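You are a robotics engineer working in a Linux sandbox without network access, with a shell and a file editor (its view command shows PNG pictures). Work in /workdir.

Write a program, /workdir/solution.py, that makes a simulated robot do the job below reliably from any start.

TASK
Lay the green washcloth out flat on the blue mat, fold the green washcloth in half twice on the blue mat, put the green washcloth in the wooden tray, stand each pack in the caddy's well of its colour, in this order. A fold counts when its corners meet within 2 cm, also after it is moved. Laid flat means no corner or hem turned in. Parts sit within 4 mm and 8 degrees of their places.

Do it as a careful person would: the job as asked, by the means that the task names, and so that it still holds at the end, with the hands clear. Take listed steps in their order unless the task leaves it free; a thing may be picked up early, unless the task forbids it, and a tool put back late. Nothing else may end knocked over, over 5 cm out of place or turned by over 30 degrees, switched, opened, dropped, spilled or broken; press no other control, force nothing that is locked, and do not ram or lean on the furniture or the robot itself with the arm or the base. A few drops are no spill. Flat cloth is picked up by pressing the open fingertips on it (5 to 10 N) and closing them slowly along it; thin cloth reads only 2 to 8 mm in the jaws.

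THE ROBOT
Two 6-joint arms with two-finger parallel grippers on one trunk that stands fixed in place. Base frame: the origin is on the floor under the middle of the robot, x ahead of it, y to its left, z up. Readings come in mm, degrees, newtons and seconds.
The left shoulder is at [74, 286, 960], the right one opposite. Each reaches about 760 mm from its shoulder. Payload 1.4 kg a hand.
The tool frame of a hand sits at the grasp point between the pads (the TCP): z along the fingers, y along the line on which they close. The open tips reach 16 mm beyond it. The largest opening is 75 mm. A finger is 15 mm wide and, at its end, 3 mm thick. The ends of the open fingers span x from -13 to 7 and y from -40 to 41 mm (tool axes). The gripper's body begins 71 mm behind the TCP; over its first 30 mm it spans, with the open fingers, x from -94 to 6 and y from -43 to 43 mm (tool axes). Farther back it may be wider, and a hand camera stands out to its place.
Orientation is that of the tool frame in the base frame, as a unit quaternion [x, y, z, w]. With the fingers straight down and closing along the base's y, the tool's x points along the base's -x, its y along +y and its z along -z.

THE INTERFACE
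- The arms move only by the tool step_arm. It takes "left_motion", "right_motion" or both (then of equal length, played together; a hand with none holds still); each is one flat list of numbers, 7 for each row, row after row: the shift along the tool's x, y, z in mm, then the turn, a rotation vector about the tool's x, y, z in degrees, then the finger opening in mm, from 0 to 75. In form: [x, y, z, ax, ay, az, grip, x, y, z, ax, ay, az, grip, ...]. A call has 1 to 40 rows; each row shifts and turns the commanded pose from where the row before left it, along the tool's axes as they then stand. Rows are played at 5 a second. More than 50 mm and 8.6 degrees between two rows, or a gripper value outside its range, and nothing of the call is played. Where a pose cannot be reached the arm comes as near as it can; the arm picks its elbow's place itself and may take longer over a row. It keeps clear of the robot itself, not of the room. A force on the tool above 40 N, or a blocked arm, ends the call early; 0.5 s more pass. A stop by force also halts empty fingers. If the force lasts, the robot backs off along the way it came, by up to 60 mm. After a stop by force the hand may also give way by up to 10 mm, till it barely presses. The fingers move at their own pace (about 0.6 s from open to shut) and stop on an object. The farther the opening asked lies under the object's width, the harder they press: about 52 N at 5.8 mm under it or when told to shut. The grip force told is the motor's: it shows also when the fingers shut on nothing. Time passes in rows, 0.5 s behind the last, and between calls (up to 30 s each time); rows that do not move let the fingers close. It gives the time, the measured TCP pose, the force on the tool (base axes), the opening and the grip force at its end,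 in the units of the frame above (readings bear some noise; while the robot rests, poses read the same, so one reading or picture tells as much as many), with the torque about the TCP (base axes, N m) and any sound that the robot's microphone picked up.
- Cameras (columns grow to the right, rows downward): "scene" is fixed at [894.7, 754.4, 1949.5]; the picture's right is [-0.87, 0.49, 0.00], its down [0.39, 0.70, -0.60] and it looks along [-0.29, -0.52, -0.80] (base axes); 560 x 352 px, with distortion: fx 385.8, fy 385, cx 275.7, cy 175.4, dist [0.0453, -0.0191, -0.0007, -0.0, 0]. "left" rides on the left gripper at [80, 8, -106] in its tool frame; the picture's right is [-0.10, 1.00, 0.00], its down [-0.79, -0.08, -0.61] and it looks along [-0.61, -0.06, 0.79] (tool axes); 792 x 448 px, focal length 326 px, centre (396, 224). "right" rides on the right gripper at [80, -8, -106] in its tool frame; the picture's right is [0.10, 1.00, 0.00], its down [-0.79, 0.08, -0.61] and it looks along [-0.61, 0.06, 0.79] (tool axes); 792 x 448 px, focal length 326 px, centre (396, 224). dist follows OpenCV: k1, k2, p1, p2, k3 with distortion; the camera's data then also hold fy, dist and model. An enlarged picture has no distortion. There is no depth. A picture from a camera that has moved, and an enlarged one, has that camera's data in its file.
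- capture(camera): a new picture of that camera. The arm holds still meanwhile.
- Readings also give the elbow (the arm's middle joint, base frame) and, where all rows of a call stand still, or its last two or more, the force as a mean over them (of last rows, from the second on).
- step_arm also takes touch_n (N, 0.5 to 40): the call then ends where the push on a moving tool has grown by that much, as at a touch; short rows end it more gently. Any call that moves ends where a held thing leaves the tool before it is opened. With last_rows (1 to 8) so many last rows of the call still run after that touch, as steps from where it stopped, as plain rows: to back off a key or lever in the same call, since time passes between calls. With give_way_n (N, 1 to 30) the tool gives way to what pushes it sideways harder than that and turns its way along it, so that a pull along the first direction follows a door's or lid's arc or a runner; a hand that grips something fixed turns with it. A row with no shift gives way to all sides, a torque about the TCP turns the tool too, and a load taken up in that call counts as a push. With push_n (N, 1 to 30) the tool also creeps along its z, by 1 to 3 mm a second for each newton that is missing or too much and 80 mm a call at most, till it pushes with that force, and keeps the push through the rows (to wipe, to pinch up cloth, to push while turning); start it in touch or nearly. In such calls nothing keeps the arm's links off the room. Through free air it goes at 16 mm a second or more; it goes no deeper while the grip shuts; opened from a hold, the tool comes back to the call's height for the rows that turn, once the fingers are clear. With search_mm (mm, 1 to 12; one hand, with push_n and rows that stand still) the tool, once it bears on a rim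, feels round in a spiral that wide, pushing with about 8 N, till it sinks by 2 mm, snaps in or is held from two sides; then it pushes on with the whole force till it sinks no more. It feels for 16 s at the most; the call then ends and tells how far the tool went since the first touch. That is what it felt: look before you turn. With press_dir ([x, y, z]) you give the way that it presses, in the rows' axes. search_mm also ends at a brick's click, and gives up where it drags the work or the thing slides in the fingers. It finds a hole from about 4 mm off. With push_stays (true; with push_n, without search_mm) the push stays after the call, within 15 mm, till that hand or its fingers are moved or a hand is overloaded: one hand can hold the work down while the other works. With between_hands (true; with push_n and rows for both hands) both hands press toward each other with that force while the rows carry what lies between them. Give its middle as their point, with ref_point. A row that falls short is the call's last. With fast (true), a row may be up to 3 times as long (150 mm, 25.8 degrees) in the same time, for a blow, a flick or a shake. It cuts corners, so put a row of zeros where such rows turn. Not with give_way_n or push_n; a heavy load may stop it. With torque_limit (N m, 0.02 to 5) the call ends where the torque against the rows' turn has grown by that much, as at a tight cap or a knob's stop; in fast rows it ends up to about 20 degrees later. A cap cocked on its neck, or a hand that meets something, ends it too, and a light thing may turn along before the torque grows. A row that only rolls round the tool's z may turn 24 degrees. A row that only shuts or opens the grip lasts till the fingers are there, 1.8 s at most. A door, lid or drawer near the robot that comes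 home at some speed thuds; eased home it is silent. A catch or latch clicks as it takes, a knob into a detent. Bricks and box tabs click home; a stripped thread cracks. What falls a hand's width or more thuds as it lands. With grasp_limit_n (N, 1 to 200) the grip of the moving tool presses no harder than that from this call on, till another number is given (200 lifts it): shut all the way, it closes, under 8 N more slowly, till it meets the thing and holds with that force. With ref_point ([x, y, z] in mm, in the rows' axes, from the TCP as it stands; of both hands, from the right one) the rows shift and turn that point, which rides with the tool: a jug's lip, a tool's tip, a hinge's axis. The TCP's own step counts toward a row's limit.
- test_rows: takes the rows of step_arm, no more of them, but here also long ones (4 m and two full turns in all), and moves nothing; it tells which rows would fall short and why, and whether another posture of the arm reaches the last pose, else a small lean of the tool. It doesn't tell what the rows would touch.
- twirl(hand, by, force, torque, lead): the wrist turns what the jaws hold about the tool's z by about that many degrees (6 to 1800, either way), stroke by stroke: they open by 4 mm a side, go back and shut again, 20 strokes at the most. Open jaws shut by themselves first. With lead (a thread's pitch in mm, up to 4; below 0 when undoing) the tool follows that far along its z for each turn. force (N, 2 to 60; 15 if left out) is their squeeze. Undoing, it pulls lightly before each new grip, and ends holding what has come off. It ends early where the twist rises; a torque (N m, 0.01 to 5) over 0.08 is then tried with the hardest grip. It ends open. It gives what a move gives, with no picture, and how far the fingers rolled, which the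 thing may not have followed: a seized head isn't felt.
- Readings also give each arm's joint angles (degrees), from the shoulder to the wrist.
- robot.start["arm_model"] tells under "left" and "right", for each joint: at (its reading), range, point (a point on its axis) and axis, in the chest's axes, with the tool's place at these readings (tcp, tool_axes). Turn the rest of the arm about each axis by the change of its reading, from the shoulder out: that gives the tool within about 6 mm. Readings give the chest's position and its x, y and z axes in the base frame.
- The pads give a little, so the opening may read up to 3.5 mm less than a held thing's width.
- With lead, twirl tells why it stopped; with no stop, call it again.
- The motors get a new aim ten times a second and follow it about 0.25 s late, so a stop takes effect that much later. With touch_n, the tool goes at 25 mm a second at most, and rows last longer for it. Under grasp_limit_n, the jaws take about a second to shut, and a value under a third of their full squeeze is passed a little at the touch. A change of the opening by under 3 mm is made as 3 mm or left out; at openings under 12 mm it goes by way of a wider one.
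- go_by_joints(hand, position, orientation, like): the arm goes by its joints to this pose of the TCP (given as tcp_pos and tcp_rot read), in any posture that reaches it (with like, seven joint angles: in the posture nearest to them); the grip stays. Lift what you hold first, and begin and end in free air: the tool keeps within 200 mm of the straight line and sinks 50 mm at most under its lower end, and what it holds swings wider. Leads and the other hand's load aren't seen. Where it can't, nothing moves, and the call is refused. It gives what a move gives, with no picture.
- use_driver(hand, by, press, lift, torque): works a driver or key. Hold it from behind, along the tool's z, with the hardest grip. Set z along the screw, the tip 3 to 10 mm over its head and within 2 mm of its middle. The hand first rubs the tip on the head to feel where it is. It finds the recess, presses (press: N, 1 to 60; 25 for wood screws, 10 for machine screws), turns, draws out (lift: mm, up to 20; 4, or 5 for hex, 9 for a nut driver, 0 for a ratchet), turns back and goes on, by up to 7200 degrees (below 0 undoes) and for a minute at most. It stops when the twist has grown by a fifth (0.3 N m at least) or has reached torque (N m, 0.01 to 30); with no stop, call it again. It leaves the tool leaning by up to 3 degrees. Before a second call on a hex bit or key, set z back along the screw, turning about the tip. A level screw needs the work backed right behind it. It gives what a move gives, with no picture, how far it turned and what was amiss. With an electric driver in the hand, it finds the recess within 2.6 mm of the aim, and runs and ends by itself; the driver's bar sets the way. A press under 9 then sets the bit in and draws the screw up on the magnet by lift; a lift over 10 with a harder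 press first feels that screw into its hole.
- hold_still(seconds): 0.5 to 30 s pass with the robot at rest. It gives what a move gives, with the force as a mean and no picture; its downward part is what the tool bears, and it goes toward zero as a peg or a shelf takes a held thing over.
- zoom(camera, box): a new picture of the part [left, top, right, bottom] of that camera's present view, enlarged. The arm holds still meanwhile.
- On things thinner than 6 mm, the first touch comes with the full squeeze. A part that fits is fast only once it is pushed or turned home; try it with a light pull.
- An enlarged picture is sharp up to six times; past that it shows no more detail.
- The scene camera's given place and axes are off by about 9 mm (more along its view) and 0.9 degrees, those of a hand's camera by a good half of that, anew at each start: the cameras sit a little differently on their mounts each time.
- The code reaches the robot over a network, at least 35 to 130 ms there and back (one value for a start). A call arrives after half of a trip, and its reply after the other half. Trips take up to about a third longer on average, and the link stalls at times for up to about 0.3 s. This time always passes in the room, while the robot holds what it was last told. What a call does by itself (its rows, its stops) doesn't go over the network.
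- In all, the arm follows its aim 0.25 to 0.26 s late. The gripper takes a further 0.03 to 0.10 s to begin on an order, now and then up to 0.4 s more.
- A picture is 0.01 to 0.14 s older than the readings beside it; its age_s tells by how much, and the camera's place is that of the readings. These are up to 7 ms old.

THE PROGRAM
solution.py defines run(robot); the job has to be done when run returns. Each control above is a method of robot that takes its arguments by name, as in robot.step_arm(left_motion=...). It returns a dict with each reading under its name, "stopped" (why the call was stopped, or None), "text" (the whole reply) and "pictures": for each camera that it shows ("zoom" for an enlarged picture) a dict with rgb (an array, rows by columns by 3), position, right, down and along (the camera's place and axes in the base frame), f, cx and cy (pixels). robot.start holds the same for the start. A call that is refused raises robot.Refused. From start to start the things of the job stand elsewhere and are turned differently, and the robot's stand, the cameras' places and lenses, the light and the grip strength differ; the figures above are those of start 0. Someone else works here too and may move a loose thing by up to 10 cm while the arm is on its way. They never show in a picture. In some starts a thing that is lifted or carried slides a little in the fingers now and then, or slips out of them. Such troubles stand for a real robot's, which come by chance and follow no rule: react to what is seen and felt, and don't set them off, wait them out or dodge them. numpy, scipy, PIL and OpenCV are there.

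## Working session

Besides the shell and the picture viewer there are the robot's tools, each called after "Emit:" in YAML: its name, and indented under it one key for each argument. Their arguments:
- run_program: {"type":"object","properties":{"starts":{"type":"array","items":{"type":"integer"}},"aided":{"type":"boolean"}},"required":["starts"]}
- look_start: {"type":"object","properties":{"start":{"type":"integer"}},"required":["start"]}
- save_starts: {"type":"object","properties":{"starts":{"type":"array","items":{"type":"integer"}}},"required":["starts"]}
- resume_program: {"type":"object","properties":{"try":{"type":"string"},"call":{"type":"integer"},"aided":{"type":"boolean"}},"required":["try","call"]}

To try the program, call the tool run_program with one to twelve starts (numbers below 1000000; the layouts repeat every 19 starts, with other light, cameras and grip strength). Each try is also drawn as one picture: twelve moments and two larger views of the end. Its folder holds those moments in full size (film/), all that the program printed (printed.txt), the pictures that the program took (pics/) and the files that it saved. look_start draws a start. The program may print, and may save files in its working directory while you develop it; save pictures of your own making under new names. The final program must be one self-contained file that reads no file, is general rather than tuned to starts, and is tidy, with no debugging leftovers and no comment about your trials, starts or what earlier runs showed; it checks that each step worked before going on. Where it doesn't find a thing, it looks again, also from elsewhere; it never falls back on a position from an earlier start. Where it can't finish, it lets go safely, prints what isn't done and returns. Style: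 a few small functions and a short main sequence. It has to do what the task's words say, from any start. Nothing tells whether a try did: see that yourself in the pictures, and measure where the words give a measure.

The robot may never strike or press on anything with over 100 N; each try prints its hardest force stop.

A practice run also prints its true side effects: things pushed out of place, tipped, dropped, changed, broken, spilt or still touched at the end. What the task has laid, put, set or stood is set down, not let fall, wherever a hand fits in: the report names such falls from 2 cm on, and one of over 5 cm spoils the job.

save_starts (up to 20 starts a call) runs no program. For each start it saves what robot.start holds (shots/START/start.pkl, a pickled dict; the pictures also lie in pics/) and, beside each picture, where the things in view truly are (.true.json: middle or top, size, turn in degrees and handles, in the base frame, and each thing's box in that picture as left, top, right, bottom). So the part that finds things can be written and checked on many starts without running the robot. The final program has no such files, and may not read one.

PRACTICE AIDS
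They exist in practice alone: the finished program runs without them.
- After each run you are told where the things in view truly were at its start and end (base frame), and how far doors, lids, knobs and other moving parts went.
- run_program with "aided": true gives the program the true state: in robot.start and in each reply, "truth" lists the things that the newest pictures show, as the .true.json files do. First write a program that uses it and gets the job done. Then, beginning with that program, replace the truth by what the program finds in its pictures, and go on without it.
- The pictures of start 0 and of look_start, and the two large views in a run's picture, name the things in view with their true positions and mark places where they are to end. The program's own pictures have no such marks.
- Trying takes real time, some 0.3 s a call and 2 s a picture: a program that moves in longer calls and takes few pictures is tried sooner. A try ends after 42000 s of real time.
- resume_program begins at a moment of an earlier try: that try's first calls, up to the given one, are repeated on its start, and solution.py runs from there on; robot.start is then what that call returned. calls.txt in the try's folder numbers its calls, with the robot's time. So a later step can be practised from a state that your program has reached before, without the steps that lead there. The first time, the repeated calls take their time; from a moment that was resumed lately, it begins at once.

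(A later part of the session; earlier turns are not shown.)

```bash
cd /workdir && cat src/f_cloth.py
```

```text
# ---------------------------------------------------------------- laying the cloth flat

CORNER_INSET, HEM_SPAN = 22.0, 192.0
HANGING = [(280, 285), (305, 262)]      # the held hem's way, as (distance from its last place, height)
LAYING = [(255, 220), (140, 120), (55, 46), (15, 20), (15, 10)]


def flat_place(rig):
    return on_mat(rig, np.array([417, max(10, rig.mat[1] - 5)]), CLOTH + np.array([16, 40]))


def is_square(cloth):
    tips = cloth.tips()
    sides, diagonals = (norm(tips - np.roll(tips, k, 0)) for k in (1, 2))
    return cloth.area > 0.965 * CLOTH ** 2 and sides.min() > CLOTH - 18 and diagonals.min() > 1.35 * CLOTH


def lies_flat(rig, cloth):
    """Whether the cloth is a whole square, laid where and how the folds need it."""
    return (is_square(cloth) and abs(cloth.yaw - rig.mat[2]) < 9 and norm(cloth.centre - flat_place(rig)) < 40
            and off_mat(rig, cloth.outline) < 0)


def off_mat(rig, points):
    """How far the farthest of the points lies beyond the mat's edge."""
    return (np.abs((points - rig.mat[:2]) @ turn('z', rig.mat[2])[:2, :2]) - MAT_SIZE / 2).max()


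def both_hands(rig, points, way, width):
    """How awkward it is for the hands to pinch a left and a right point, infinite if they cannot, and their spots."""
    yaw = heading(points[0] - points[1]) - 90
    effort, spots = abs(yaw) / 3, {}
    if abs(yaw) > 62 or points[:, 0].min() < rig.mat[0] - MAT_SIZE[0] / 2 - 15:
        return np.inf, None
    for arm, point in zip(rig.arms, points):
        R = leaning(arm, point, PINCH_HEIGHTS, yaw - 10 * arm.side * way, most=45)
        if R is None or clearance(tip_pose(point, TABLE, R), width, cloth_blocks(rig)) < 9:
            return np.inf, None
        effort, spots[arm] = effort + 0.6 * tilt_of(R), (point, R)
    return effort, spots


def hem_spots(rig, corners, way):
    """The same for the corners of the near (way is 1) or the far (-1) hem."""
    yaw = heading(corners[0] - corners[1]) - 90
    return both_hands(rig, corners + 15 * way * toward(yaw) + np.outer([-10, 10], toward(yaw + 90)), way, 48)


def hem_doubt(cloth, first, last):
    """How unlike a whole hem the outline is from one of its corners to another; infinite if it cannot be one."""
    (i, _, blunt), (j, _, blunter) = first, last
    hem = np.roll(cloth.outline, -i, 0)[:(j - i) % len(cloth.outline) + 1]
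    axes = turn('z', heading(hem[-1] - hem[0]))[:2, :2]
    chord, bow = norm(hem[-1] - hem[0]), np.abs((hem - hem[0]) @ axes[:, 1]).max()
    sticks_out = np.abs((cloth.outline - (hem[0] + hem[-1]) / 2) @ axes[:, 0]).max() - CLOTH / 2
    if 236 < 2 * len(hem) < 285 and chord > 220 and bow < 30 and sticks_out < 32 and max(blunt, blunter) < 70:
        return blunt + blunter + bow + 2 * max(0, sticks_out - 8)
    return np.inf


def hem_plans(rig, cloth):
    """Hems that lie open along the outline, as (cost, their left and right corner, way)."""
    for first, last in itertools.permutations(cloth.corners(), 2):
        doubt, corners = hem_doubt(cloth, first, last), cloth.outline[[first[0], last[0]]]
        way = 1 if corners[0, 1] > corners[1, 1] else -1
        if doubt < np.inf:
            yield doubt + hem_spots(rig, corners[::way], way)[0], corners[::way], way


def take_hem(rig, corners, way):
    """Pinch both corners of a hem after a close look at each; tells whether both hands hold."""
    yaw, spots = heading(corners[0] - corners[1]) - 90, hem_spots(rig, corners, way)[1]
    if spots is None:
        return False
    hover(rig, spots, 48)
    for arm, corner in zip(rig.arms, corners):
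        seen = free_corner(rig.look(arm), yaw + arm.side * (90 + 45 * way), corner, 45)
        if seen is not None:
            spots[arm] = spots[arm][0] + seen - corner, spots[arm][1]
    return pinch(rig, spots, corners.mean(0)) or set_down(rig, rig.arms)


def hang_up(rig, span, way, place, stops=(), rest=6):
    """Lift what both hands hold to over a place, turning it square to the mat."""
    left, right = (arm.tip[:2] for arm in rig.arms)
    start, turned, yaw = (left + right) / 2, heading(left - right) - 90, rig.mat[2]
    lift = [(start + (place - start) * part, turned + wrap(yaw - turned) * part, 70 + 215 * part) for part in np.linspace(0, 1, 5)]
    return carry_hem(rig, span, way, lift + list(stops), rest=rest)


def spread_out(rig, way, span=HEM_SPAN, hanging=False):
    """Let the cloth hang still from both hands, and lay it on the mat by drawing it after them."""
    trail, yaw = way * toward(rig.mat[2]), rig.mat[2]
    hem = flat_place(rig) - trail * CLOTH / 2 + toward(yaw + 90) * max(0, span - HEM_SPAN) / 2
    hang, lay = ([(hem + trail * out, yaw, up) for out, up in stops] for stops in (HANGING, LAYING))
    hung = carry_hem(rig, span, way, hang, rest=6) if hanging else hang_up(rig, span, way, hem + 150 * trail, hang)
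    if not (hung and carry_hem(rig, span, way, lay, 30)):
        return set_down(rig, rig.arms)
    let_go(rig, rig.arms, 40, hem)
    return True


def stretch_plans(rig, cloth):
    """Pairs of far-apart corners to stretch a folded cloth by, as (cost, left and right point, spots or None)."""
    for first, last in itertools.combinations(cloth.corners(), 2):
        points = np.array(sorted((cloth.outline[k] + 34 * inward for k, inward, _ in (first, last)), key=lambda p: -p[1]))
        if norm(points[0] - points[1]) > 168:
            doubt = min(hem_doubt(cloth, first, last), hem_doubt(cloth, last, first),
                        170 + first[2] + last[2] - 0.3 * norm(points[0] - points[1]))
            effort, spots = both_hands(rig, points, 1, NARROW)
            yield doubt + min(effort, 70), points, spots


def stretch(rig, spots):
    """Take the top layer at two spots, pull it taut in the air, shake it out and lay it down."""
    hover(rig, spots, NARROW)
    if not pinch_top(rig, spots):
        return set_down(rig, rig.arms)
    span, yaw = norm(rig.left.tip - rig.right.tip), rig.mat[2]
    place = np.array([370, flat_place(rig)[1] + 25])
    held = hang_up(rig, span, 1, place, rest=2)
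    while held and span < 310 and (rig.right.force - rig.left.force)[:2] @ toward(yaw + 90) < 10:
        span += 15
        held = carry_hem(rig, span, 1, [(place, yaw, 285)], rest=2)
    span = max(168, span - 15)
    shake = [(place + side * toward(yaw), yaw, 285) for side in (40, -40) * 4]
    return held and carry_hem(rig, span, 1, shake, 44) and spread_out(rig, 1, span, True) or set_down(rig, rig.arms)


def prospect(rig, centre, goal):
    """The effort of taking a near hem once the cloth has been drawn to a goal, where it trails as a square, more or less."""
    efforts = []
    for shift, turned in (([0, 0], 0), ([-20, 0], 7), ([20, 0], -7), ([0, -20], -7), ([0, 20], 7)):
        axis = heading(goal - centre) + turned
        square = rectangle(goal + shift - 150 * toward(axis), (CLOTH, CLOTH), axis + 45)
        to_tray = norm(np.linspace(square, np.roll(square, 1, 0), 5) - rig.tray.centre).min()
        effort = min(hem_spots(rig, square[[k - 1, k]], 1)[0] for k in range(4))
        efforts.append(min(effort, 100) + 0.5 * max(0, 0.6 * TRAY - to_tray))
    return np.mean(efforts)


def is_stack(cloth):
    return 0.8 * cloth.size.prod() < cloth.area < 0.6 * CLOTH ** 2


def grips_on(rig, cloth):
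    """Where to pinch the cloth, as (point, the way inward, doubt, opening); a narrow pinch takes a stack's top layer alone."""
    if is_stack(cloth):     # its free corners are nearest to the left arm
        inwards = [toward(cloth.yaw + angle) for angle in (45, 135, -135, -45)]
        return [(tip + 38 * inward, inward, 0.3 * norm(tip - rig.left.base[:2]), NARROW) for tip, inward in zip(cloth.tips(), inwards)]
    return ([(cloth.outline[k] + CORNER_INSET * inward, inward, blunt, 50) for k, inward, blunt in cloth.corners()]
            + [(p + 25 * unit(cloth.centre - p), unit(cloth.centre - p), 130, 50) for p in cloth.outline[::40]])


def drag_plans(rig, cloth):
    """Ways to draw the cloth out by a corner, onto the mat or back off it, as (cost, hand, spot, opening, last pose)."""
    blocks = cloth_blocks(rig)
    goals = [rig.mat[:2] + offset for offset in itertools.product(range(-150, 181, 30), range(-120, 91, 30))]
    goals = [(goal, prospect(rig, cloth.centre, goal)) for goal in goals if 280 < goal[0] < 640]
    goals = sorted(goals, key=lambda goal: goal[1])[:24] + [(np.array([max(340, rig.mat[0] - 110), rig.mat[1] + 400]), 90)]
    for (point, inward, blunt, width), arm in itertools.product(grips_on(rig, cloth), rig.arms):
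        for awkward, R in hand_poses(arm, point, PINCH_HEIGHTS, heading(inward), blocks, width, 45, 180)[:1]:
            for goal, dearer in goals:
                against = abs(wrap(heading(goal - point) - heading(point - cloth.centre)))
                cost = blunt + dearer + 0.3 * against + max(0, against - 80) + 0.4 * max(0, 320 - norm(goal - point))
                yaw = yaw_of(R) + np.clip(wrap(heading(cloth.centre - goal) - heading(inward)), -45, 45)
                for later, last in hand_poses(arm, goal, [TABLE + 12], yaw, blocks, 30, 90)[:1]:
                    later += 3 * max(0, tilt_of(last) - 36)
                    yield cost + 0.6 * awkward + 0.3 * later, arm, (point, R), width, tip_pose(goal, TABLE + 28, last)


def drag(rig, arm, spot, width, last, high):
    """Draw the cloth low over the table, where it springs open as it trails; a stack is first hung up."""
    hover(rig, {arm: spot}, width)
    if not (pinch_top if width == NARROW else pinch)(rig, {arm: spot}):
        return set_down(rig, [arm])
    point, R = spot
    way = np.linspace(at(point, TRAY_TOP), at(last[0], TRAY_TOP), 30)
    high = high or min(block.distance(way).min() for block in cloth_blocks(rig)[1:]) < 25
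    if not (rig.move({arm: [tip_pose(point, TABLE + (240 if high else 28), R)]}) and rig.swing({arm: last}, 25, 0)):
        return set_down(rig, [arm])
    rig.move({arm: [shifted(arm.aim, -UP * 16)]}, rest=1)
    let_go(rig, [arm])
    return True


def lay_flat(rig):
    """Draw or stretch the cloth open until a hem can be taken, and lay it out by that; gives its outline."""
    chance, tried = np.random.default_rng(0), []

    def cheapest(plans):
        return min((plan for plan in plans if plan[0] < np.inf), default=None,
                   key=lambda plan: plan[0] + chance.normal(0, min(4 * len(tried), 20)))

    def repeated(count, *kinds):
        return sum(kind in kinds for kind in tried[-count:]) == count

    while len(tried) < 30:
        cloth = see_cloth(rig)
        share, slid = cloth.area / CLOTH ** 2, tried[-1:] == ['slide']
        if lies_flat(rig, cloth):
            return cloth
        hems = hem_plans(rig, cloth) if share > 0.6 and not repeated(6 if share > 0.9 else 4, 1, -1) else ()
        hem = cheapest((cost + 80 * (tried[-1:] == [way]), corners, way) for cost, corners, way in hems)
        pairs = stretch_plans(rig, cloth) if (tried or is_stack(cloth)) and not repeated(3, 'stretch') else ()
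        pair = cheapest(plan for plan in pairs if plan[-1] or not slid)
        if is_square(cloth) and not slid and slide(rig, cloth, flat_place(rig), rig.mat[2] - cloth.yaw):
            tried.append('slide')
        elif hem:
            tried.append(hem[-1])
            take_hem(rig, *hem[1:]) and spread_out(rig, hem[-1])
        elif pair and pair[-1]:
            tried.append('stretch')
            stretch(rig, pair[-1])
        elif pair and slide(rig, cloth, flat_place(rig), wrap(90 - heading(pair[1][0] - pair[1][1]), 180)):
            tried.append('slide')
        else:
            tried.append('drag')
            plan = cheapest(drag_plans(rig, cloth))
            plan and drag(rig, *plan[1:], high=len(tried) > 1 and share < 0.6 or is_stack(cloth))
    raise GiveUp('the washcloth could not be laid flat')


# ---------------------------------------------------------------- folding it and putting it away

TOP_LAYER_SHIFT = 8.5       # leftward; the second fold takes it up
SQUEEZE_TILT, LAYING_TILT = 18, 30      # an upright hand shears the pad's layers, a flatter one misses the lowest
PAD_INSET, PAD_OPENING = 22.0, 44
FLAP_GRIP, FLAP_FOOT, FLAP_RISE, FLAP_OPENING = np.array([34.0, 17]), np.array([41.0, -28]), 78.0, 54


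def fold_once(rig, cloth):
    """Hang the cloth up by its near corners, lay its free half away from the robot and bring them back onto the free hem."""
    yaw = cloth.yaw
    if not take_hem(rig, cloth.tips()[[3, 0]], 1):
        return False
    left, right = (arm.tip[:2] for arm in rig.arms)
    hem = (left + right) / 2

    def carry(*stops, step=25.0):
        return carry_hem(rig, norm(left - right), 1, [(hem + out * toward(yaw), yaw, up) for out, up in stops], step)

    carry((5, 120))
    landing = [(-25, 270), (-20, 240), (35, 197), (105, 135), (115, 100), (92, 82)]
    for stops in (landing, [(72, 70)], [(58, 63)]) * 4:     # a corner may turn under as it lands
        if not carry(*stops):
            return set_down(rig, rig.arms)
        free = free_hem(rig, yaw)
        if free:
            break
    else:
        return spread_out(rig, 1) and False
    hem, yaw = free
    carry((36, 48))
    hem, yaw = free_hem(rig, yaw) or free
    hem = hem + TOP_LAYER_SHIFT * toward(yaw + 90)
    carry((16, 30), (4.5, 14), step=12)
    rig.settle(rig.arms, 1.5, 1)
    let_go(rig, rig.arms, 40, hem)
    return True


def free_hem(rig, yaw):
    """The middle and the heading of the hem that lies under the two hands; None unless both its corners show."""
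    left = free_corner(rig.look(rig.left), yaw + 135, rig.left.tip, 130)
    right = None if left is None else free_corner(rig.look(rig.right), yaw - 135, rig.right.tip, 130)
    if right is not None and abs(norm(left - right) - CLOTH) < 12:
        return (left + right) / 2, heading(left - right) - 90
    return None


def flap_plan(rig, right, left):
    """The better hand to carry a strip's near right corner onto its near left: (cost, hand, first spot, last spot)."""
    yaw, plans = heading(left - right) - 90, [(np.inf, None, None, None)]
    axes = turn('z', yaw)[:2, :2]
    for arm in rig.arms:
        start, goal = right + axes @ FLAP_GRIP, left + axes @ FLAP_FOOT
        first = leaning(arm, start, PINCH_HEIGHTS, yaw, most=48, roll=7)      # the outer finger reaches down to the mat
        last = leaning(arm, goal, (TABLE + 15, TABLE + 100), yaw, most=48, roll=-50)
        spots = (start, first), (goal, last)
        if all(R is not None and clearance(tip_pose(p, TABLE + 15, R), FLAP_OPENING, cloth_blocks(rig)) > 4 for p, R in spots):
            plans.append((max(72 * abs(first[2, 0]), 93 * abs(last[2, 0])) + 8 * (arm is rig.right), arm, *spots))
    return min(plans, key=lambda plan: plan[0])


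def strip_places(rig, strip):
    """Where on the mat the strip could lie for its fold, as (cost, centre, yaw)."""
    for x, y, yaw in itertools.product(range(-140, 41, 20), range(-20, 41, 12), range(-30, 31, 10)):
        box = rectangle(rig.mat[:2] + [x, y], strip.size, yaw)
        if off_mat(rig, box) < -6:
            effort = 12 + 0.05 * norm(box.mean(0) - strip.centre) + 0.2 * abs(yaw - strip.yaw)
            yield flap_plan(rig, box[0], box[3])[0] + effort, box.mean(0), yaw


def take_flap(rig, arm, strip, spot):
    """Pinch the strip's right end after a close look at it; tells whether both its layers are held."""
    hover(rig, {arm: spot}, FLAP_OPENING)
    fit = realign(strip, rig.look(arm), strip.squared(-135), 100)
    held = fit is not None and pinch(rig, {arm: (spot[0] + fit[:2], spot[1])}, strip.centre) and arm.width > ONE_HELD
    return held or set_down(rig, [arm])


def fold_again(rig, strip):
    """Carry the strip's right end over to its left, leaning the hand so that the flap springs open flat."""
    right, left = strip.squared(-135), strip.squared(135)
    across = unit(left - right)
    cost, arm, spot, end = flap_plan(rig, right, left)
    cost = np.inf if off_mat(rig, strip.outline) > 2 else cost
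    if cost > 34:
        better, centre, yaw = min(strip_places(rig, strip), key=lambda place: place[0])
        if better < cost and slide(rig, strip, centre, yaw - strip.yaw):
            return False
    if arm is None or not take_flap(rig, arm, strip, spot):
        return False
    first, (goal, last) = spot[1], end
    goal = goal + 20 * toward(strip.yaw) * (toward(strip.yaw) @ (last - first)[:2, 2])      # pitching the hand swings the flap's end sideways
    start = arm.tip[:2]

    def arc(parts, end):
        poses = []
        for part in parts:
            R = between((start, first), (start, last), part)[1]
            point = start + (end - start) * (1 - np.cos(np.pi * part)) / 2
            poses.append((at(point, TABLE + 18 + FLAP_RISE * np.sin(np.pi * part)) - R @ TIP, R))
        return rig.move({arm: poses}, 15, rest=1) and holds(arm)

    if not arc(np.linspace(0.1, 0.8, 8), goal - 15 * across):
        return set_down(rig, [arm])
    moved = np.zeros(3)
    for look in range(4):       # the lower half slides a little with each move of the flap
        fit = realign(strip, rig.look(arm), left, 100, moved)
        change, moved = (0, moved) if fit is None else (norm((fit - moved)[:2]), fit)
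        if look and change < 3:
            break
        arc([0.91], goal + moved[:2])
    arc([1], goal + moved[:2])
    rig.settle([arm], 1.5, 1)
    slip_out(rig, arm, 36)
    return True


def tray_plans(rig, arm):
    """Ways to end with the pad inside the tray, as (cost, the way from the held corner across the pad, last pose)."""
    tray, blocks = rig.tray, cloth_blocks(rig)
    for off, nearer, z in itertools.product(range(-45, 46, 5), (0, 12, 24), range(2, 42, 6)):
        yaw = arm.bearing(tray.centre) + off
        middle = tray.centre - toward(arm.bearing(tray.centre)) * nearer
        corners = (rectangle(middle, (120, 120), yaw + 45) - tray.centre) @ turn('z', tray.yaw)[:2, :2]
        room, point = TRAY / 2 - 5 - np.abs(corners).max(), middle - toward(yaw) * (85 - PAD_INSET)
        R = leaning(arm, point, [TRAY_FLOOR + z], yaw, LAYING_TILT, 62) if room > 8 else None
        if R is not None and clearance(tip_pose(point, TRAY_FLOOR + z, R), PAD_OPENING, blocks) > 6:
            yield 1.2 * z + 0.6 * tilt_of(R) - room + 0.1 * abs(off), toward(yaw), tip_pose(point, TRAY_FLOOR + z, R)


def nearest_in_reach(arm, pose, most_tilt):
    for back in range(0, 300, 8):
        nearer = shifted(pose, -back * at(toward(arm.bearing(pose[0])), 0))
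        R = leaning(arm, nearer[0] + nearer[1] @ TIP, [nearer[0][2]], yaw_of(pose[1]), int(tilt_of(pose[1])), most_tilt)
        if R is not None:
            return tip_pose(nearer[0] + nearer[1] @ TIP, nearer[0][2], R)
    return pose


def take_pad(rig, arm, pad):
    """Squeeze the corner where the cloth's four corners lie and lift it; tells whether all of them came along."""
    inward, corner = toward(pad.yaw - 45), pad.squared(135)
    corner = corner + inward * ((pad.tip(pad.yaw + 135) - corner) @ inward)
    point = corner + PAD_INSET * inward
    grasps = (facing(pad.yaw - 45, lean) for lean in sorted(range(0, 40, 3), key=lambda lean: abs(lean - SQUEEZE_TILT)))
    R = next((R for R in grasps for poses in [[tip_pose(point, z, R) for z in PINCH_HEIGHTS]]
              if all(arm.reaches(pose) and clearance(pose, 75, cloth_blocks(rig)) > 9 for pose in poses)), None)
    if R is None:
        return False
    hover(rig, {arm: (point, R)}, 75)
    fit = realign(pad, rig.look(arm), corner, 100)
    if fit is None or norm(fit[:2]) > 20 or not pinch(rig, {arm: (point, R)}, layers=4):
        return set_down(rig, [arm])
    rig.move({arm: [tip_pose(point, TABLE + 50, R)]}, 15, rest=1)
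    view = rig.look(arm)
    if not holds(arm) or sample(is_cloth(view), view.pixels(ring(corner + 14 * inward, 8, ONE_LAYER[0]))).mean() > 0.3:
        rig.move({arm: [tip_pose(point, TABLE + 5, R)]}, 10)
        let_go(rig, [arm], PAD_OPENING)
        return False
    return rig.move({arm: [tip_pose(point + 50 * inward, TABLE + 215, R)]}, 15)


def into_tray(rig, pad):
    """Carry the pad by its four corners, and lay it in the tray by drawing it back."""
    arm = rig.left
    see_tray(rig)
    plan = min(tray_plans(rig, arm), key=lambda plan: plan[0], default=None)
    if plan is None:
        raise GiveUp('the wooden tray is out of reach')
    _, across, last = plan
    if not take_pad(rig, arm, pad):
        return False
    lay = [nearest_in_reach(arm, shifted(last, at(across * out, up)), 66) for out, up in ((130, 200), (130, 115), (50, 35))]
    if not (holds(arm) and rig.swing({arm: lay[0]}, 20) and holds(arm)
            and rig.move({arm: lay[1:] + [last]}, 15, rest=1)):
        return set_down(rig, [arm])
    arm.grip = arm.width
    rig.set_grip([arm], PAD_OPENING, rows=10)
    above = shifted(last, UP * 70)
    rig.move({arm: [shifted(last, UP * 12 - 15 * last[1][:, 2]), shifted(above, -30 * last[1][:, 2])]}, 12)
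    arm.grip = 0.0
    rig.move({arm: [above, tip_pose(last[0] + last[1] @ TIP, TRAY_FLOOR + 10, last[1]), above]}, 10)      # smooths the ridge that the fingers left
    return True


def is_strip(rig, cloth):
    return cloth.fills([115, 240], [150, 288], 32) and cloth.area > 0.488 * CLOTH ** 2


def is_pad(rig, cloth):
    return cloth.fills(115, 158, 28)


def is_in_tray(rig, cloth):
    return cloth.fills(112, 165, 32) and norm(cloth.centre - rig.tray.centre) < 50


def put_cloth_away(rig):
    """Lay the cloth flat, fold it twice and put it in the tray; a step that fails is repeated, or all is begun anew."""
    steps = (fold_once, fold_again, into_tray)
    states = ((lies_flat, ONE_LAYER), (is_strip, TWO_LAYERS), (is_pad, FOUR_LAYERS), (is_in_tray, FOUR_LAYERS))
    done, cloth = 0, lay_flat(rig)
    for _ in range(24):
        went = steps[done](rig, cloth)
        done += went
        cloth = see_cloth(rig, states[done][1])
        if not states[done][0](rig, cloth):
            done, cloth = 0, lay_flat(rig)
        if done == len(steps):
            return
    raise GiveUp('the washcloth could not be folded and put in the tray')
```

```bash
cd /workdir && cat src/d_pinch.py src/e_clothsight.py src/i_main.py
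```

```text
# ---------------------------------------------------------------- handling the cloth

HOVER = TABLE + 75
PINCH_HEIGHTS = (TABLE - 5, HOVER)
NARROW, ONE_HELD = 30, 5.3      # an opening that takes only a stack's top layer, and the most that one layer reads


def on_mat(rig, ideal, size):
    """The place nearest to the ideal one where a rectangle of this size lies well within the mat."""
    axes, room = turn('z', rig.mat[2])[:2, :2], (MAT_SIZE - size) / 2 - 12
    return rig.mat[:2] + axes @ np.clip((ideal - rig.mat[:2]) @ axes, -room, room)


def cloth_blocks(rig):
    """What the hands keep clear of while they work on the cloth: the packs' side of the table and the tray's walls."""
    walls = [Block(rig.tray.centre + (TRAY / 2 - 3) * toward(rig.tray.yaw + k), TRAY_TOP, (6, TRAY), rig.tray.yaw + k)
             for k in range(0, 360, 90)]
    return [Block(rig.mat[:2] + 485 * toward(rig.mat[2] - 90), 855, (1500, 600), rig.mat[2])] + walls


def holds(arm):
    return arm.grip == 0 and arm.width > 0.9


def softness(arm, point):
    """By how many mm an arm yields to a newton from below."""
    return np.clip((norm(point - arm.base[:2]) / 330) ** 1.6, 0.5, 1.6)


def press(rig, spots, layers):
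    """Lower the fingertips onto so many layers until each hand presses with about 7 N; gives the heights aimed at."""
    heights = {arm: MAT_TOP + 2.5 * layers - 5 * softness(arm, p) for arm, (p, _) in spots.items()}
    for _ in range(4):
        rig.move({arm: [tip_pose(p, heights[arm], R)] for arm, (p, R) in spots.items()}, 7)
        if all(arm.force[2] > 6.2 for arm in spots):
            break
        for arm, (p, _) in spots.items():
            heights[arm] -= np.clip((7.5 - arm.force[2]) * softness(arm, p), 0, 4)
    return heights


def hover(rig, spots, width):
    """Bring open hands over their spots, each given as (point, orientation); an idle hand is parked first."""
    for arm in rig.arms:
        if arm not in spots and norm(arm.aim[0] - parked(arm)[0]) > 30:
            rig.swing({arm: parked(arm)})
        arm.grip = width if arm in spots else arm.grip
    return rig.swing({arm: tip_pose(p, HOVER, R) for arm, (p, R) in spots.items()})


def work_jaws(rig, arms, width, rows, still=None):
    """Open or shut the jaws slowly; given a point, the finger nearer to it stays in its place."""
    if still is None:
        return rig.set_grip(arms, width, rows)
    ends = {}
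    for arm in arms:
        jaws = arm.aim[1][:, 1] * np.sign(arm.aim[1][:2, 1] @ (still - arm.tip[:2]))
        ends[arm] = [shifted(arm.aim, jaws * (arm.width - max(width, 5)) / 2)]
    travel = max(norm(end[0] - arm.aim[0]) for arm, (end,) in ends.items())
    return rig.move(ends, travel / rows + 0.01, rest=1, grip=width)


def pinch(rig, spots, still=None, layers=1):
    """Press the open fingertips on the cloth, close them slowly and ease off; tells whether all hands hold."""
    rig.move({arm: [tip_pose(p, TABLE + 28, R)] for arm, (p, R) in spots.items()}, 20, rest=2)
    rig.settle(spots, 2.0, 1)
    press(rig, spots, layers)
    if not work_jaws(rig, spots, 0, 12, still):
        rig.set_grip(spots, 0, rows=2)
    rig.move({arm: [tip_pose(arm.tip, TABLE + 14, R)] for arm, (_, R) in spots.items()}, 8)
    return all(holds(arm) for arm in spots)


def let_go(rig, arms, width=30.0, still=None):
    work_jaws(rig, arms, width, 4, still)
    rig.move({arm: [shifted(arm.aim, UP * 25), shifted(arm.aim, UP * max(30, HOVER + 35 - arm.tip[2]))] for arm in arms}, 15)


def pinch_top(rig, spots, still=None):
    """Pinch a stack's top layer alone, wider where a hand misses it and narrower where it catches more."""
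    widths, arms = dict.fromkeys(spots, NARROW), list(spots)
    for change in (5, 4, 3, 3, 0):
        pinch(rig, spots, still, 3)
        spots = {arm: spot for arm, spot in spots.items() if not holds(arm) or arm.width > ONE_HELD}
        if not spots or not change:
            return all(holds(arm) for arm in arms)
        for arm in spots:
            widths[arm] += -change if holds(arm) else change
            let_go(rig, [arm], widths[arm], still)


def slip_out(rig, arm, width):
    """Open a leaning hand without pressing its lower finger down, and draw it back along its fingers."""
    jaws = arm.aim[1][:, 1]
    arm.grip = width
    rig.move({arm: [shifted(arm.aim, jaws * np.clip(3 * jaws[2], -1, 1) * (width - arm.width) / 2)]}, 4, rest=2)
    back = -35 * arm.aim[1][:, 2]
    rig.move({arm: [shifted(arm.aim, back * [1.3, 1.3, 1]), shifted(arm.aim, back + UP * 60)]}, 12)


def set_down(rig, arms):
    """After a miss or a slip: take the empty hands away, and lay down what the others still hold."""
    for arm in sorted(arms, key=holds):
        if holds(arm) and arm.tip[2] > TABLE + 35:
            spot = on_mat(rig, np.array([350, 130 * arm.side]), 100)
            rig.swing({arm: tip_pose(spot, TABLE + 20, facing(arm.bearing(spot)))}, 22)
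        let_go(rig, [arm], max(30.0, arm.grip))
        rig.swing({arm: parked(arm)})
    return False


def carry_hem(rig, span, way, stops, step=25.0, rest=1):
    """Carry a hem with both hands, so far apart, through stops given as its (middle, yaw, height over the table)."""
    routes = {arm: [] for arm in rig.arms}
    try:
        for arm, (middle, yaw, height) in itertools.product(rig.arms, stops):
            point, R = middle + arm.side * span / 2 * toward(yaw + 90), facing(yaw - 10 * arm.side * way)
            lean = tilt_of(arm.leaned(tip_pose(point, TABLE + height, R))[1])     # lifts the cloth's edge, and so all of it
            routes[arm].append(tip_pose(point, TABLE + height - 1.4 * lean * np.clip(height / 200 - 0.2, 0, 1), R))
        return rig.move(routes, step, rest) and all(holds(arm) for arm in rig.arms)
    except GiveUp:
        return False


def slide(rig, cloth, goal, turned):
    """Press the open fingertips on the cloth, and slide it to a goal while turning it by so many degrees."""
    plans, long = [], turn('z', cloth.yaw)[:2, cloth.size.argmax()] * cloth.size.max()
    for arm, along, off in itertools.product(rig.arms, (0, -0.14, 0.14, -0.27, 0.27), range(-60, 61, 15)):
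        ends = cloth.centre + along * long, goal + along * turn('z', turned)[:2, :2] @ long
        yaw = arm.bearing(cloth.centre) + off - turned / 2
        Rs = [leaning(arm, point, PINCH_HEIGHTS, yaw + part * turned, most=48) for part, point in enumerate(ends)]
        if all(R is not None and clearance(tip_pose(point, TABLE, R), 70, cloth_blocks(rig)) > 9 for point, R in zip(ends, Rs)):
            plans.append((max(map(tilt_of, Rs)) + 80 * abs(along) + 0.1 * abs(off), arm, ends, Rs))
    if not plans:
        return False
    _, arm, ends, Rs = min(plans, key=lambda plan: plan[0])
    hover(rig, {arm: (ends[0], Rs[0])}, 70)
    height = press(rig, {arm: (ends[0], Rs[0])}, 2)[arm]
    last = tip_pose(ends[1], height + 7 * (softness(arm, ends[0]) - softness(arm, ends[1])), Rs[1])
    rig.move({arm: [last]}, 10, rest=1)
    rig.move({arm: [shifted(last, UP * 25), shifted(last, UP * 100)]}, 15)
    return True


# ---------------------------------------------------------------- seeing the cloth and the tray

CLOTH, TRAY, TRAY_TOP, TRAY_FLOOR = 254.0, 205.0, TABLE + 40, TABLE + 5
ONE_LAYER, TWO_LAYERS, FOUR_LAYERS = (TABLE + 4,), (TABLE + 7,), (TABLE + 6, TABLE + 16)    # heights of the outline


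def is_cloth(view):
    red, green, blue = cv2.split(cv2.GaussianBlur(view.rgb, (0, 0), 0.8).astype(float))
    return green - np.maximum(red, blue) > 0.15 * green + 2


def is_tray(view):
    red, _, blue = cv2.split(cv2.GaussianBlur(view.rgb, (0, 0), 1.0) + 1.0)
    warmth = np.log(red / blue)
    warmth -= np.median(np.r_[0, warmth[is_wood(view)]])
    return morph(morph((warmth > 0.21) & (warmth < 0.7) & view.coloured(26, 16, 20), cv2.MORPH_CLOSE, 5), cv2.MORPH_OPEN, 5)


class Shape:
    """An outline on the table, counter-clockwise, with the smallest rectangle round it."""

    def __init__(self, outline, levels, unseen):
        self.levels, self.unseen = levels, unseen
        self.area = cv2.contourArea(outline.astype(np.float32), oriented=True)
        outline, self.area = outline[::1 if self.area > 0 else -1], abs(self.area)
        run = np.r_[0, np.cumsum(norm(np.diff(outline, axis=0)))]
        self.outline = np.array([np.interp(np.arange(0, run[-1], 2.0), run, part) for part in outline.T]).T
        centre, size, yaw = cv2.minAreaRect(self.outline.astype(np.float32))
        self.centre, self.yaw = np.array(centre), wrap(yaw, 90)
        self.size = np.array(size if abs(wrap(yaw, 180)) < 45 else size[::-1])
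        self.box = rectangle(self.centre, self.size, self.yaw)      # near right, far right, far left, near left

    def angles(self, reach):
        """The inner angle at each point, between the chords to the points so many mm before and after it."""
        before, after = (np.roll(self.outline, k * reach // 2, 0) - self.outline for k in (1, -1))
        return (heading(before.T) - heading(after.T)) % 360

    def corners(self):
        """The outline's corners in their order, as (index, the way inward, how unlike a cloth's own corner it is)."""
        fine, wide = self.angles(10), self.angles(28)
        both, found = fine + wide, []
        for k in np.nonzero((both == minimum_filter1d(both, 21, mode='wrap')) & (wide < 132))[0]:
            flanks = self.outline[[k - 17, (k + 17) % len(both)]] - self.outline[k]
            found.append((k, unit(unit(flanks).sum(0)), max(0, fine[k] - 100) + abs(wide[k] - 85)))
        return found

    def tip(self, outward):
        return self.outline[(self.outline @ toward(outward)).argmax()]

    def squared(self, outward):
        """The corner of the box round that part of the outline which lies farthest in a heading from the shape's own."""
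        axes, signs = turn('z', self.yaw)[:2, :2], np.sign(toward(outward))
        part = self.outline[norm(self.outline - self.tip(self.yaw + outward)) < 40]
        return axes @ (signs * (part @ axes * signs).max(0))

    def tips(self):
        """The outline's points that lie farthest toward the box's corners."""
        return np.array([self.tip(self.yaw + angle) for angle in (-135, -45, 45, 135)])

    def fills(self, low, high, slack):
        """Whether it is a rectangle with sides in these ranges, whose corners lack no more than the slack."""
        lacking = max(norm(self.outline - corner).min() for corner in self.box)
        return bool(np.all((self.size > low) & (self.size < high)) and lacking < slack and not len(self.unseen))


def shapes(rig, views, is_thing, levels):
    """The things of one colour to the left of the packs, the largest first; each part is taken from the best picture."""
    step, layers = 2.0, []
    grids = np.array([level_grid(rig.mat[:2] - [330, 200], rig.mat[:2] + [420, 660], step, z) for z in levels])
    for view in views:
        thing = is_thing(view)
        shown = seen_on(view, ~hidden_by_hand(view, 18) | thing & ~hidden_by_hand(view, 0), grids).all(0)
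        layers.append((shown, shown * sample(thing, view.pixels(grids)).min(0)))
    known, cover = np.zeros(grids.shape[1:3], bool), np.zeros(grids.shape[1:3])
    for shown, thing in sorted(layers, key=lambda layer: -layer[1].sum()):
        known, cover = known | shown, np.where(known, cover, thing)
    cover, found = cv2.GaussianBlur(cover, (0, 0), 0.6), []
    for cells in outlines(cover > 0.5, 4000 / step ** 2):
        cut = sample(morph(~known, cv2.MORPH_DILATE, 5), cells) > 0.5
        outline = grids[0, 0, 0, :2] + step * sharpen_outline(cells, cover, 2.0)[0][:, ::-1]
        found.append(Shape(outline, levels, outline[cut & (cut.sum() > 3)]))
    return found


def best_view(rig, arm, points):
    """The pose from which a camera sees most of the points past shut or open fingers, from as steeply as may be."""
    view, opened = (blank_view(arm, parked(arm), width) for width in (0, 75))
    free, (place, axes) = ~hidden_by_hand(view, 18) | ~hidden_by_hand(opened, 18), arm.camera_mount(arm.errors)
    middle, options = (points.min(0) + points.max(0)) / 2, []
    for off, tilt, ahead, aside in itertools.product(range(-90, 91, 30), range(-30, 41, 10), (22, 28, 34), (-18, 0, 18)):
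        R = facing(arm.bearing(middle) + off, tilt)
        ray, view.axes = R @ turn('y', -ahead) @ turn('x', aside)[:, 2], R @ axes
        for height in (280, 320, 360, 400, 440) if ray[2] < -0.5 else ():
            view.place = middle + ray * height / ray[2]
            pixels = view.pixels(points)
            columns, rows = pixels[view.inside(pixels, 6)].astype(int).T
            cost = np.degrees(np.arccos(-ray[2])) + 0.02 * height + 0.04 * abs(off) + 0.1 * abs(aside)
            options.append((cost - 160 * free[rows, columns].sum() / len(points), (view.place - R @ place, R)))
    for _, pose in sorted(options, key=lambda option: option[0]):
        if pose[0][0] > 225 and arm.side * pose[0][1] > -90 and arm.reaches(pose, 5) and clearance(pose, 75, []) > 40:
            return pose
    raise GiveUp('a part of the table cannot be looked at')


def ring(centre, radius, z):
    return np.array([at(centre + radius * toward(angle), z) for angle in range(0, 360, 10)])


def see(rig, find, places, radius):
    """Look at places in turn until find gives a shape, and then from as many sides as it takes to see all of it."""
    arm, views, places = rig.left, [], list(places)
    wanted = ring(places.pop(0), radius, TABLE)
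    for _ in range(len(places) + 4):
        arm.grip = 0.0
        rig.swing({arm: best_view(rig, arm, wanted), rig.right: parked(rig.right)})
        for width in (0, 75):
            if width:
                rig.set_grip([arm], width, rows=4)
            views.append(rig.look(arm))
            shape = find(views)
            if shape is not None and not len(shape.unseen):
                return shape
        if shape is not None:
            wanted = np.concatenate([ring(point, 45, TABLE)[::6] for point in shape.unseen[::1 + len(shape.unseen) // 12]]
                                    + [ring(shape.centre, shape.size.mean() / 2, TABLE)])
        elif places:
            wanted = ring(places.pop(0), radius, TABLE)
    return shape


def table_places(rig):
    return [rig.mat[:2] + offset for offset in ([0, 0], [-60, 340], [200, 300], [80, 520])]


def see_cloth(rig, levels=ONE_LAYER):
    def find(views):
        return next(iter(shapes(rig, views, is_cloth, levels)), None)

    rough = find([View(rig.robot.capture(camera='scene')['pictures']['scene'])])
    places = table_places(rig) if rough is None else [rough.centre] + table_places(rig)
    cloth = see(rig, find, places, 190 if rough is None else min(190, norm(rough.size) / 2 + 20))
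    if cloth is None:
        raise GiveUp('the washcloth was not found')
    return cloth


def fit_tray(shape):
    """How much of the tray's square an outline follows at best, and that square."""
    def score(fits):
        out = np.array([np.abs((shape.outline - fit[:2]) @ turn('z', fit[2])[:2, :2]).max(1) for fit in fits]) - TRAY / 2
        return np.sum(1 / (1 + (out / 5) ** 2), 1) / (2 * TRAY)

    fit, share = max((climb(score, [*shape.centre, shape.yaw + off], [12, 12, 4], 5) for off in (-20, 0, 20)),
                     key=lambda fit: fit[1])
    return share, Shape(rectangle(fit[:2], (TRAY, TRAY), fit[2])[[0, 1, 2, 3, 0]], shape.levels, shape.unseen[:0])


def tray_in(rig, views):
    """The tray's square, or else a brown shape that is not all seen and may be a part of it."""
    found = [shape for shape in shapes(rig, views, is_tray, (TABLE + 3, TRAY_TOP - 2)) if shape.size.max() < 1.7 * TRAY]
    share, square = max(map(fit_tray, found), key=lambda fit: fit[0], default=(0, None))
    return square if share > 0.66 else next((shape for shape in found if len(shape.unseen)), None)


def see_tray(rig, views=()):
    rough = tray_in(rig, views) or rig.tray
    places = ([rough.centre] if rough else []) + table_places(rig)[::-1]
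    tray = see(rig, lambda views: tray_in(rig, views), places, 165)
    if tray is None or len(tray.unseen):
        raise GiveUp('the wooden tray was not found')
    rig.tray = tray


def cloth_edges(view, z):
    """Where a picture's green edges lie if they are at the height z, and which of its pixels are free of the hand."""
    free = ~hidden_by_hand(view, 12)
    edges = np.concatenate([np.zeros((0, 2))] + outlines(is_cloth(view), 300))
    return view.on_level(edges[view.inside(edges, 2) & (sample(free, edges) > 0.5)], z)[:, :2], free


def free_corner(view, outward, near, radius):
    """The tip of the square corner that sticks out farthest in a heading, near a point; None if there is none."""
    edges, _ = cloth_edges(view, ONE_LAYER[0])
    edges = edges[norm(edges - near[:2]) < radius]
    if len(edges) < 50:
        return None
    tip = edges[(edges @ toward(outward)).argmax()]
    flanks = edges[np.abs(norm(edges - tip) - 15) < 3] - tip
    sides = wrap(heading(flanks.T) - outward + 180)
    if not (sides > 0).any() or not (sides < 0).any() or not 72 < sides.max() - sides.min() < 108:
        return None
    return tip


def realign(cloth, view, point, radius, guess=np.zeros(3)):
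    """How the outline near a point must shift and turn to lie on the edges that a picture shows; None if it won't."""
    edges, free = cloth_edges(view, cloth.levels[0])
    near = cloth.outline[norm(cloth.outline - point) < radius]
    near = near[seen_on(view, free, np.c_[near, np.full(len(near), cloth.levels[0])])] - point
    if len(edges) < 20 or len(near) < 12:
        return None
    tree = cKDTree(edges)

    def score(fits):
        moved = np.array([near @ turn('z', fit[2])[:2, :2].T + fit[:2] for fit in fits])
        gaps = tree.query(point + moved, distance_upper_bound=40)[0]
        return np.mean(1 / (1 + (gaps / 3) ** 2), 1) - norm((fits - guess) * [0.002, 0.002, 0.004])

    fit, agreement = climb(score, guess, [7, 7, 2], 6)
    return fit if agreement > 0.42 else None


# ---------------------------------------------------------------- the job

def stand_down(rig):
    """Set down on the mat whatever a hand still holds, and take both hands out of the way."""
    for arm in rig.arms:
        if holds(arm) and rig.mat is not None:
            above = at(on_mat(rig, np.array([400, 100 * arm.side]), 100), PACKS_TOP + 90), arm.aim[1]
            rig.move({arm: [lifted(arm, arm.aim, above[0][2])]}, 18)
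            rig.swing({arm: above}, 25)
            rig.move({arm: [(at(above[0], TABLE + 25), above[1])]}, 10, touch_n=8)
            let_go(rig, [arm], min(75.0, arm.width + 25))
        rig.move({arm: [lifted(arm, arm.aim, PACKS_TOP + 50)]}, 18)
        rig.swing({arm: parked(arm)})


def run(robot):
    rig = Rig(robot)
    undone = ['fold the washcloth and put it in the tray', 'stand the packs in their wells']
    try:
        views = calibrate(rig)
        find_wall(rig, views)
        see_tray(rig, views)
        put_cloth_away(rig)
        undone.pop(0)
        stand_packs(rig)
        print('All done.')
    except (GiveUp, robot.Refused) as trouble:
        print(f'Not done: {"; ".join(undone)} ({trouble}).')
    stand_down(rig)
```

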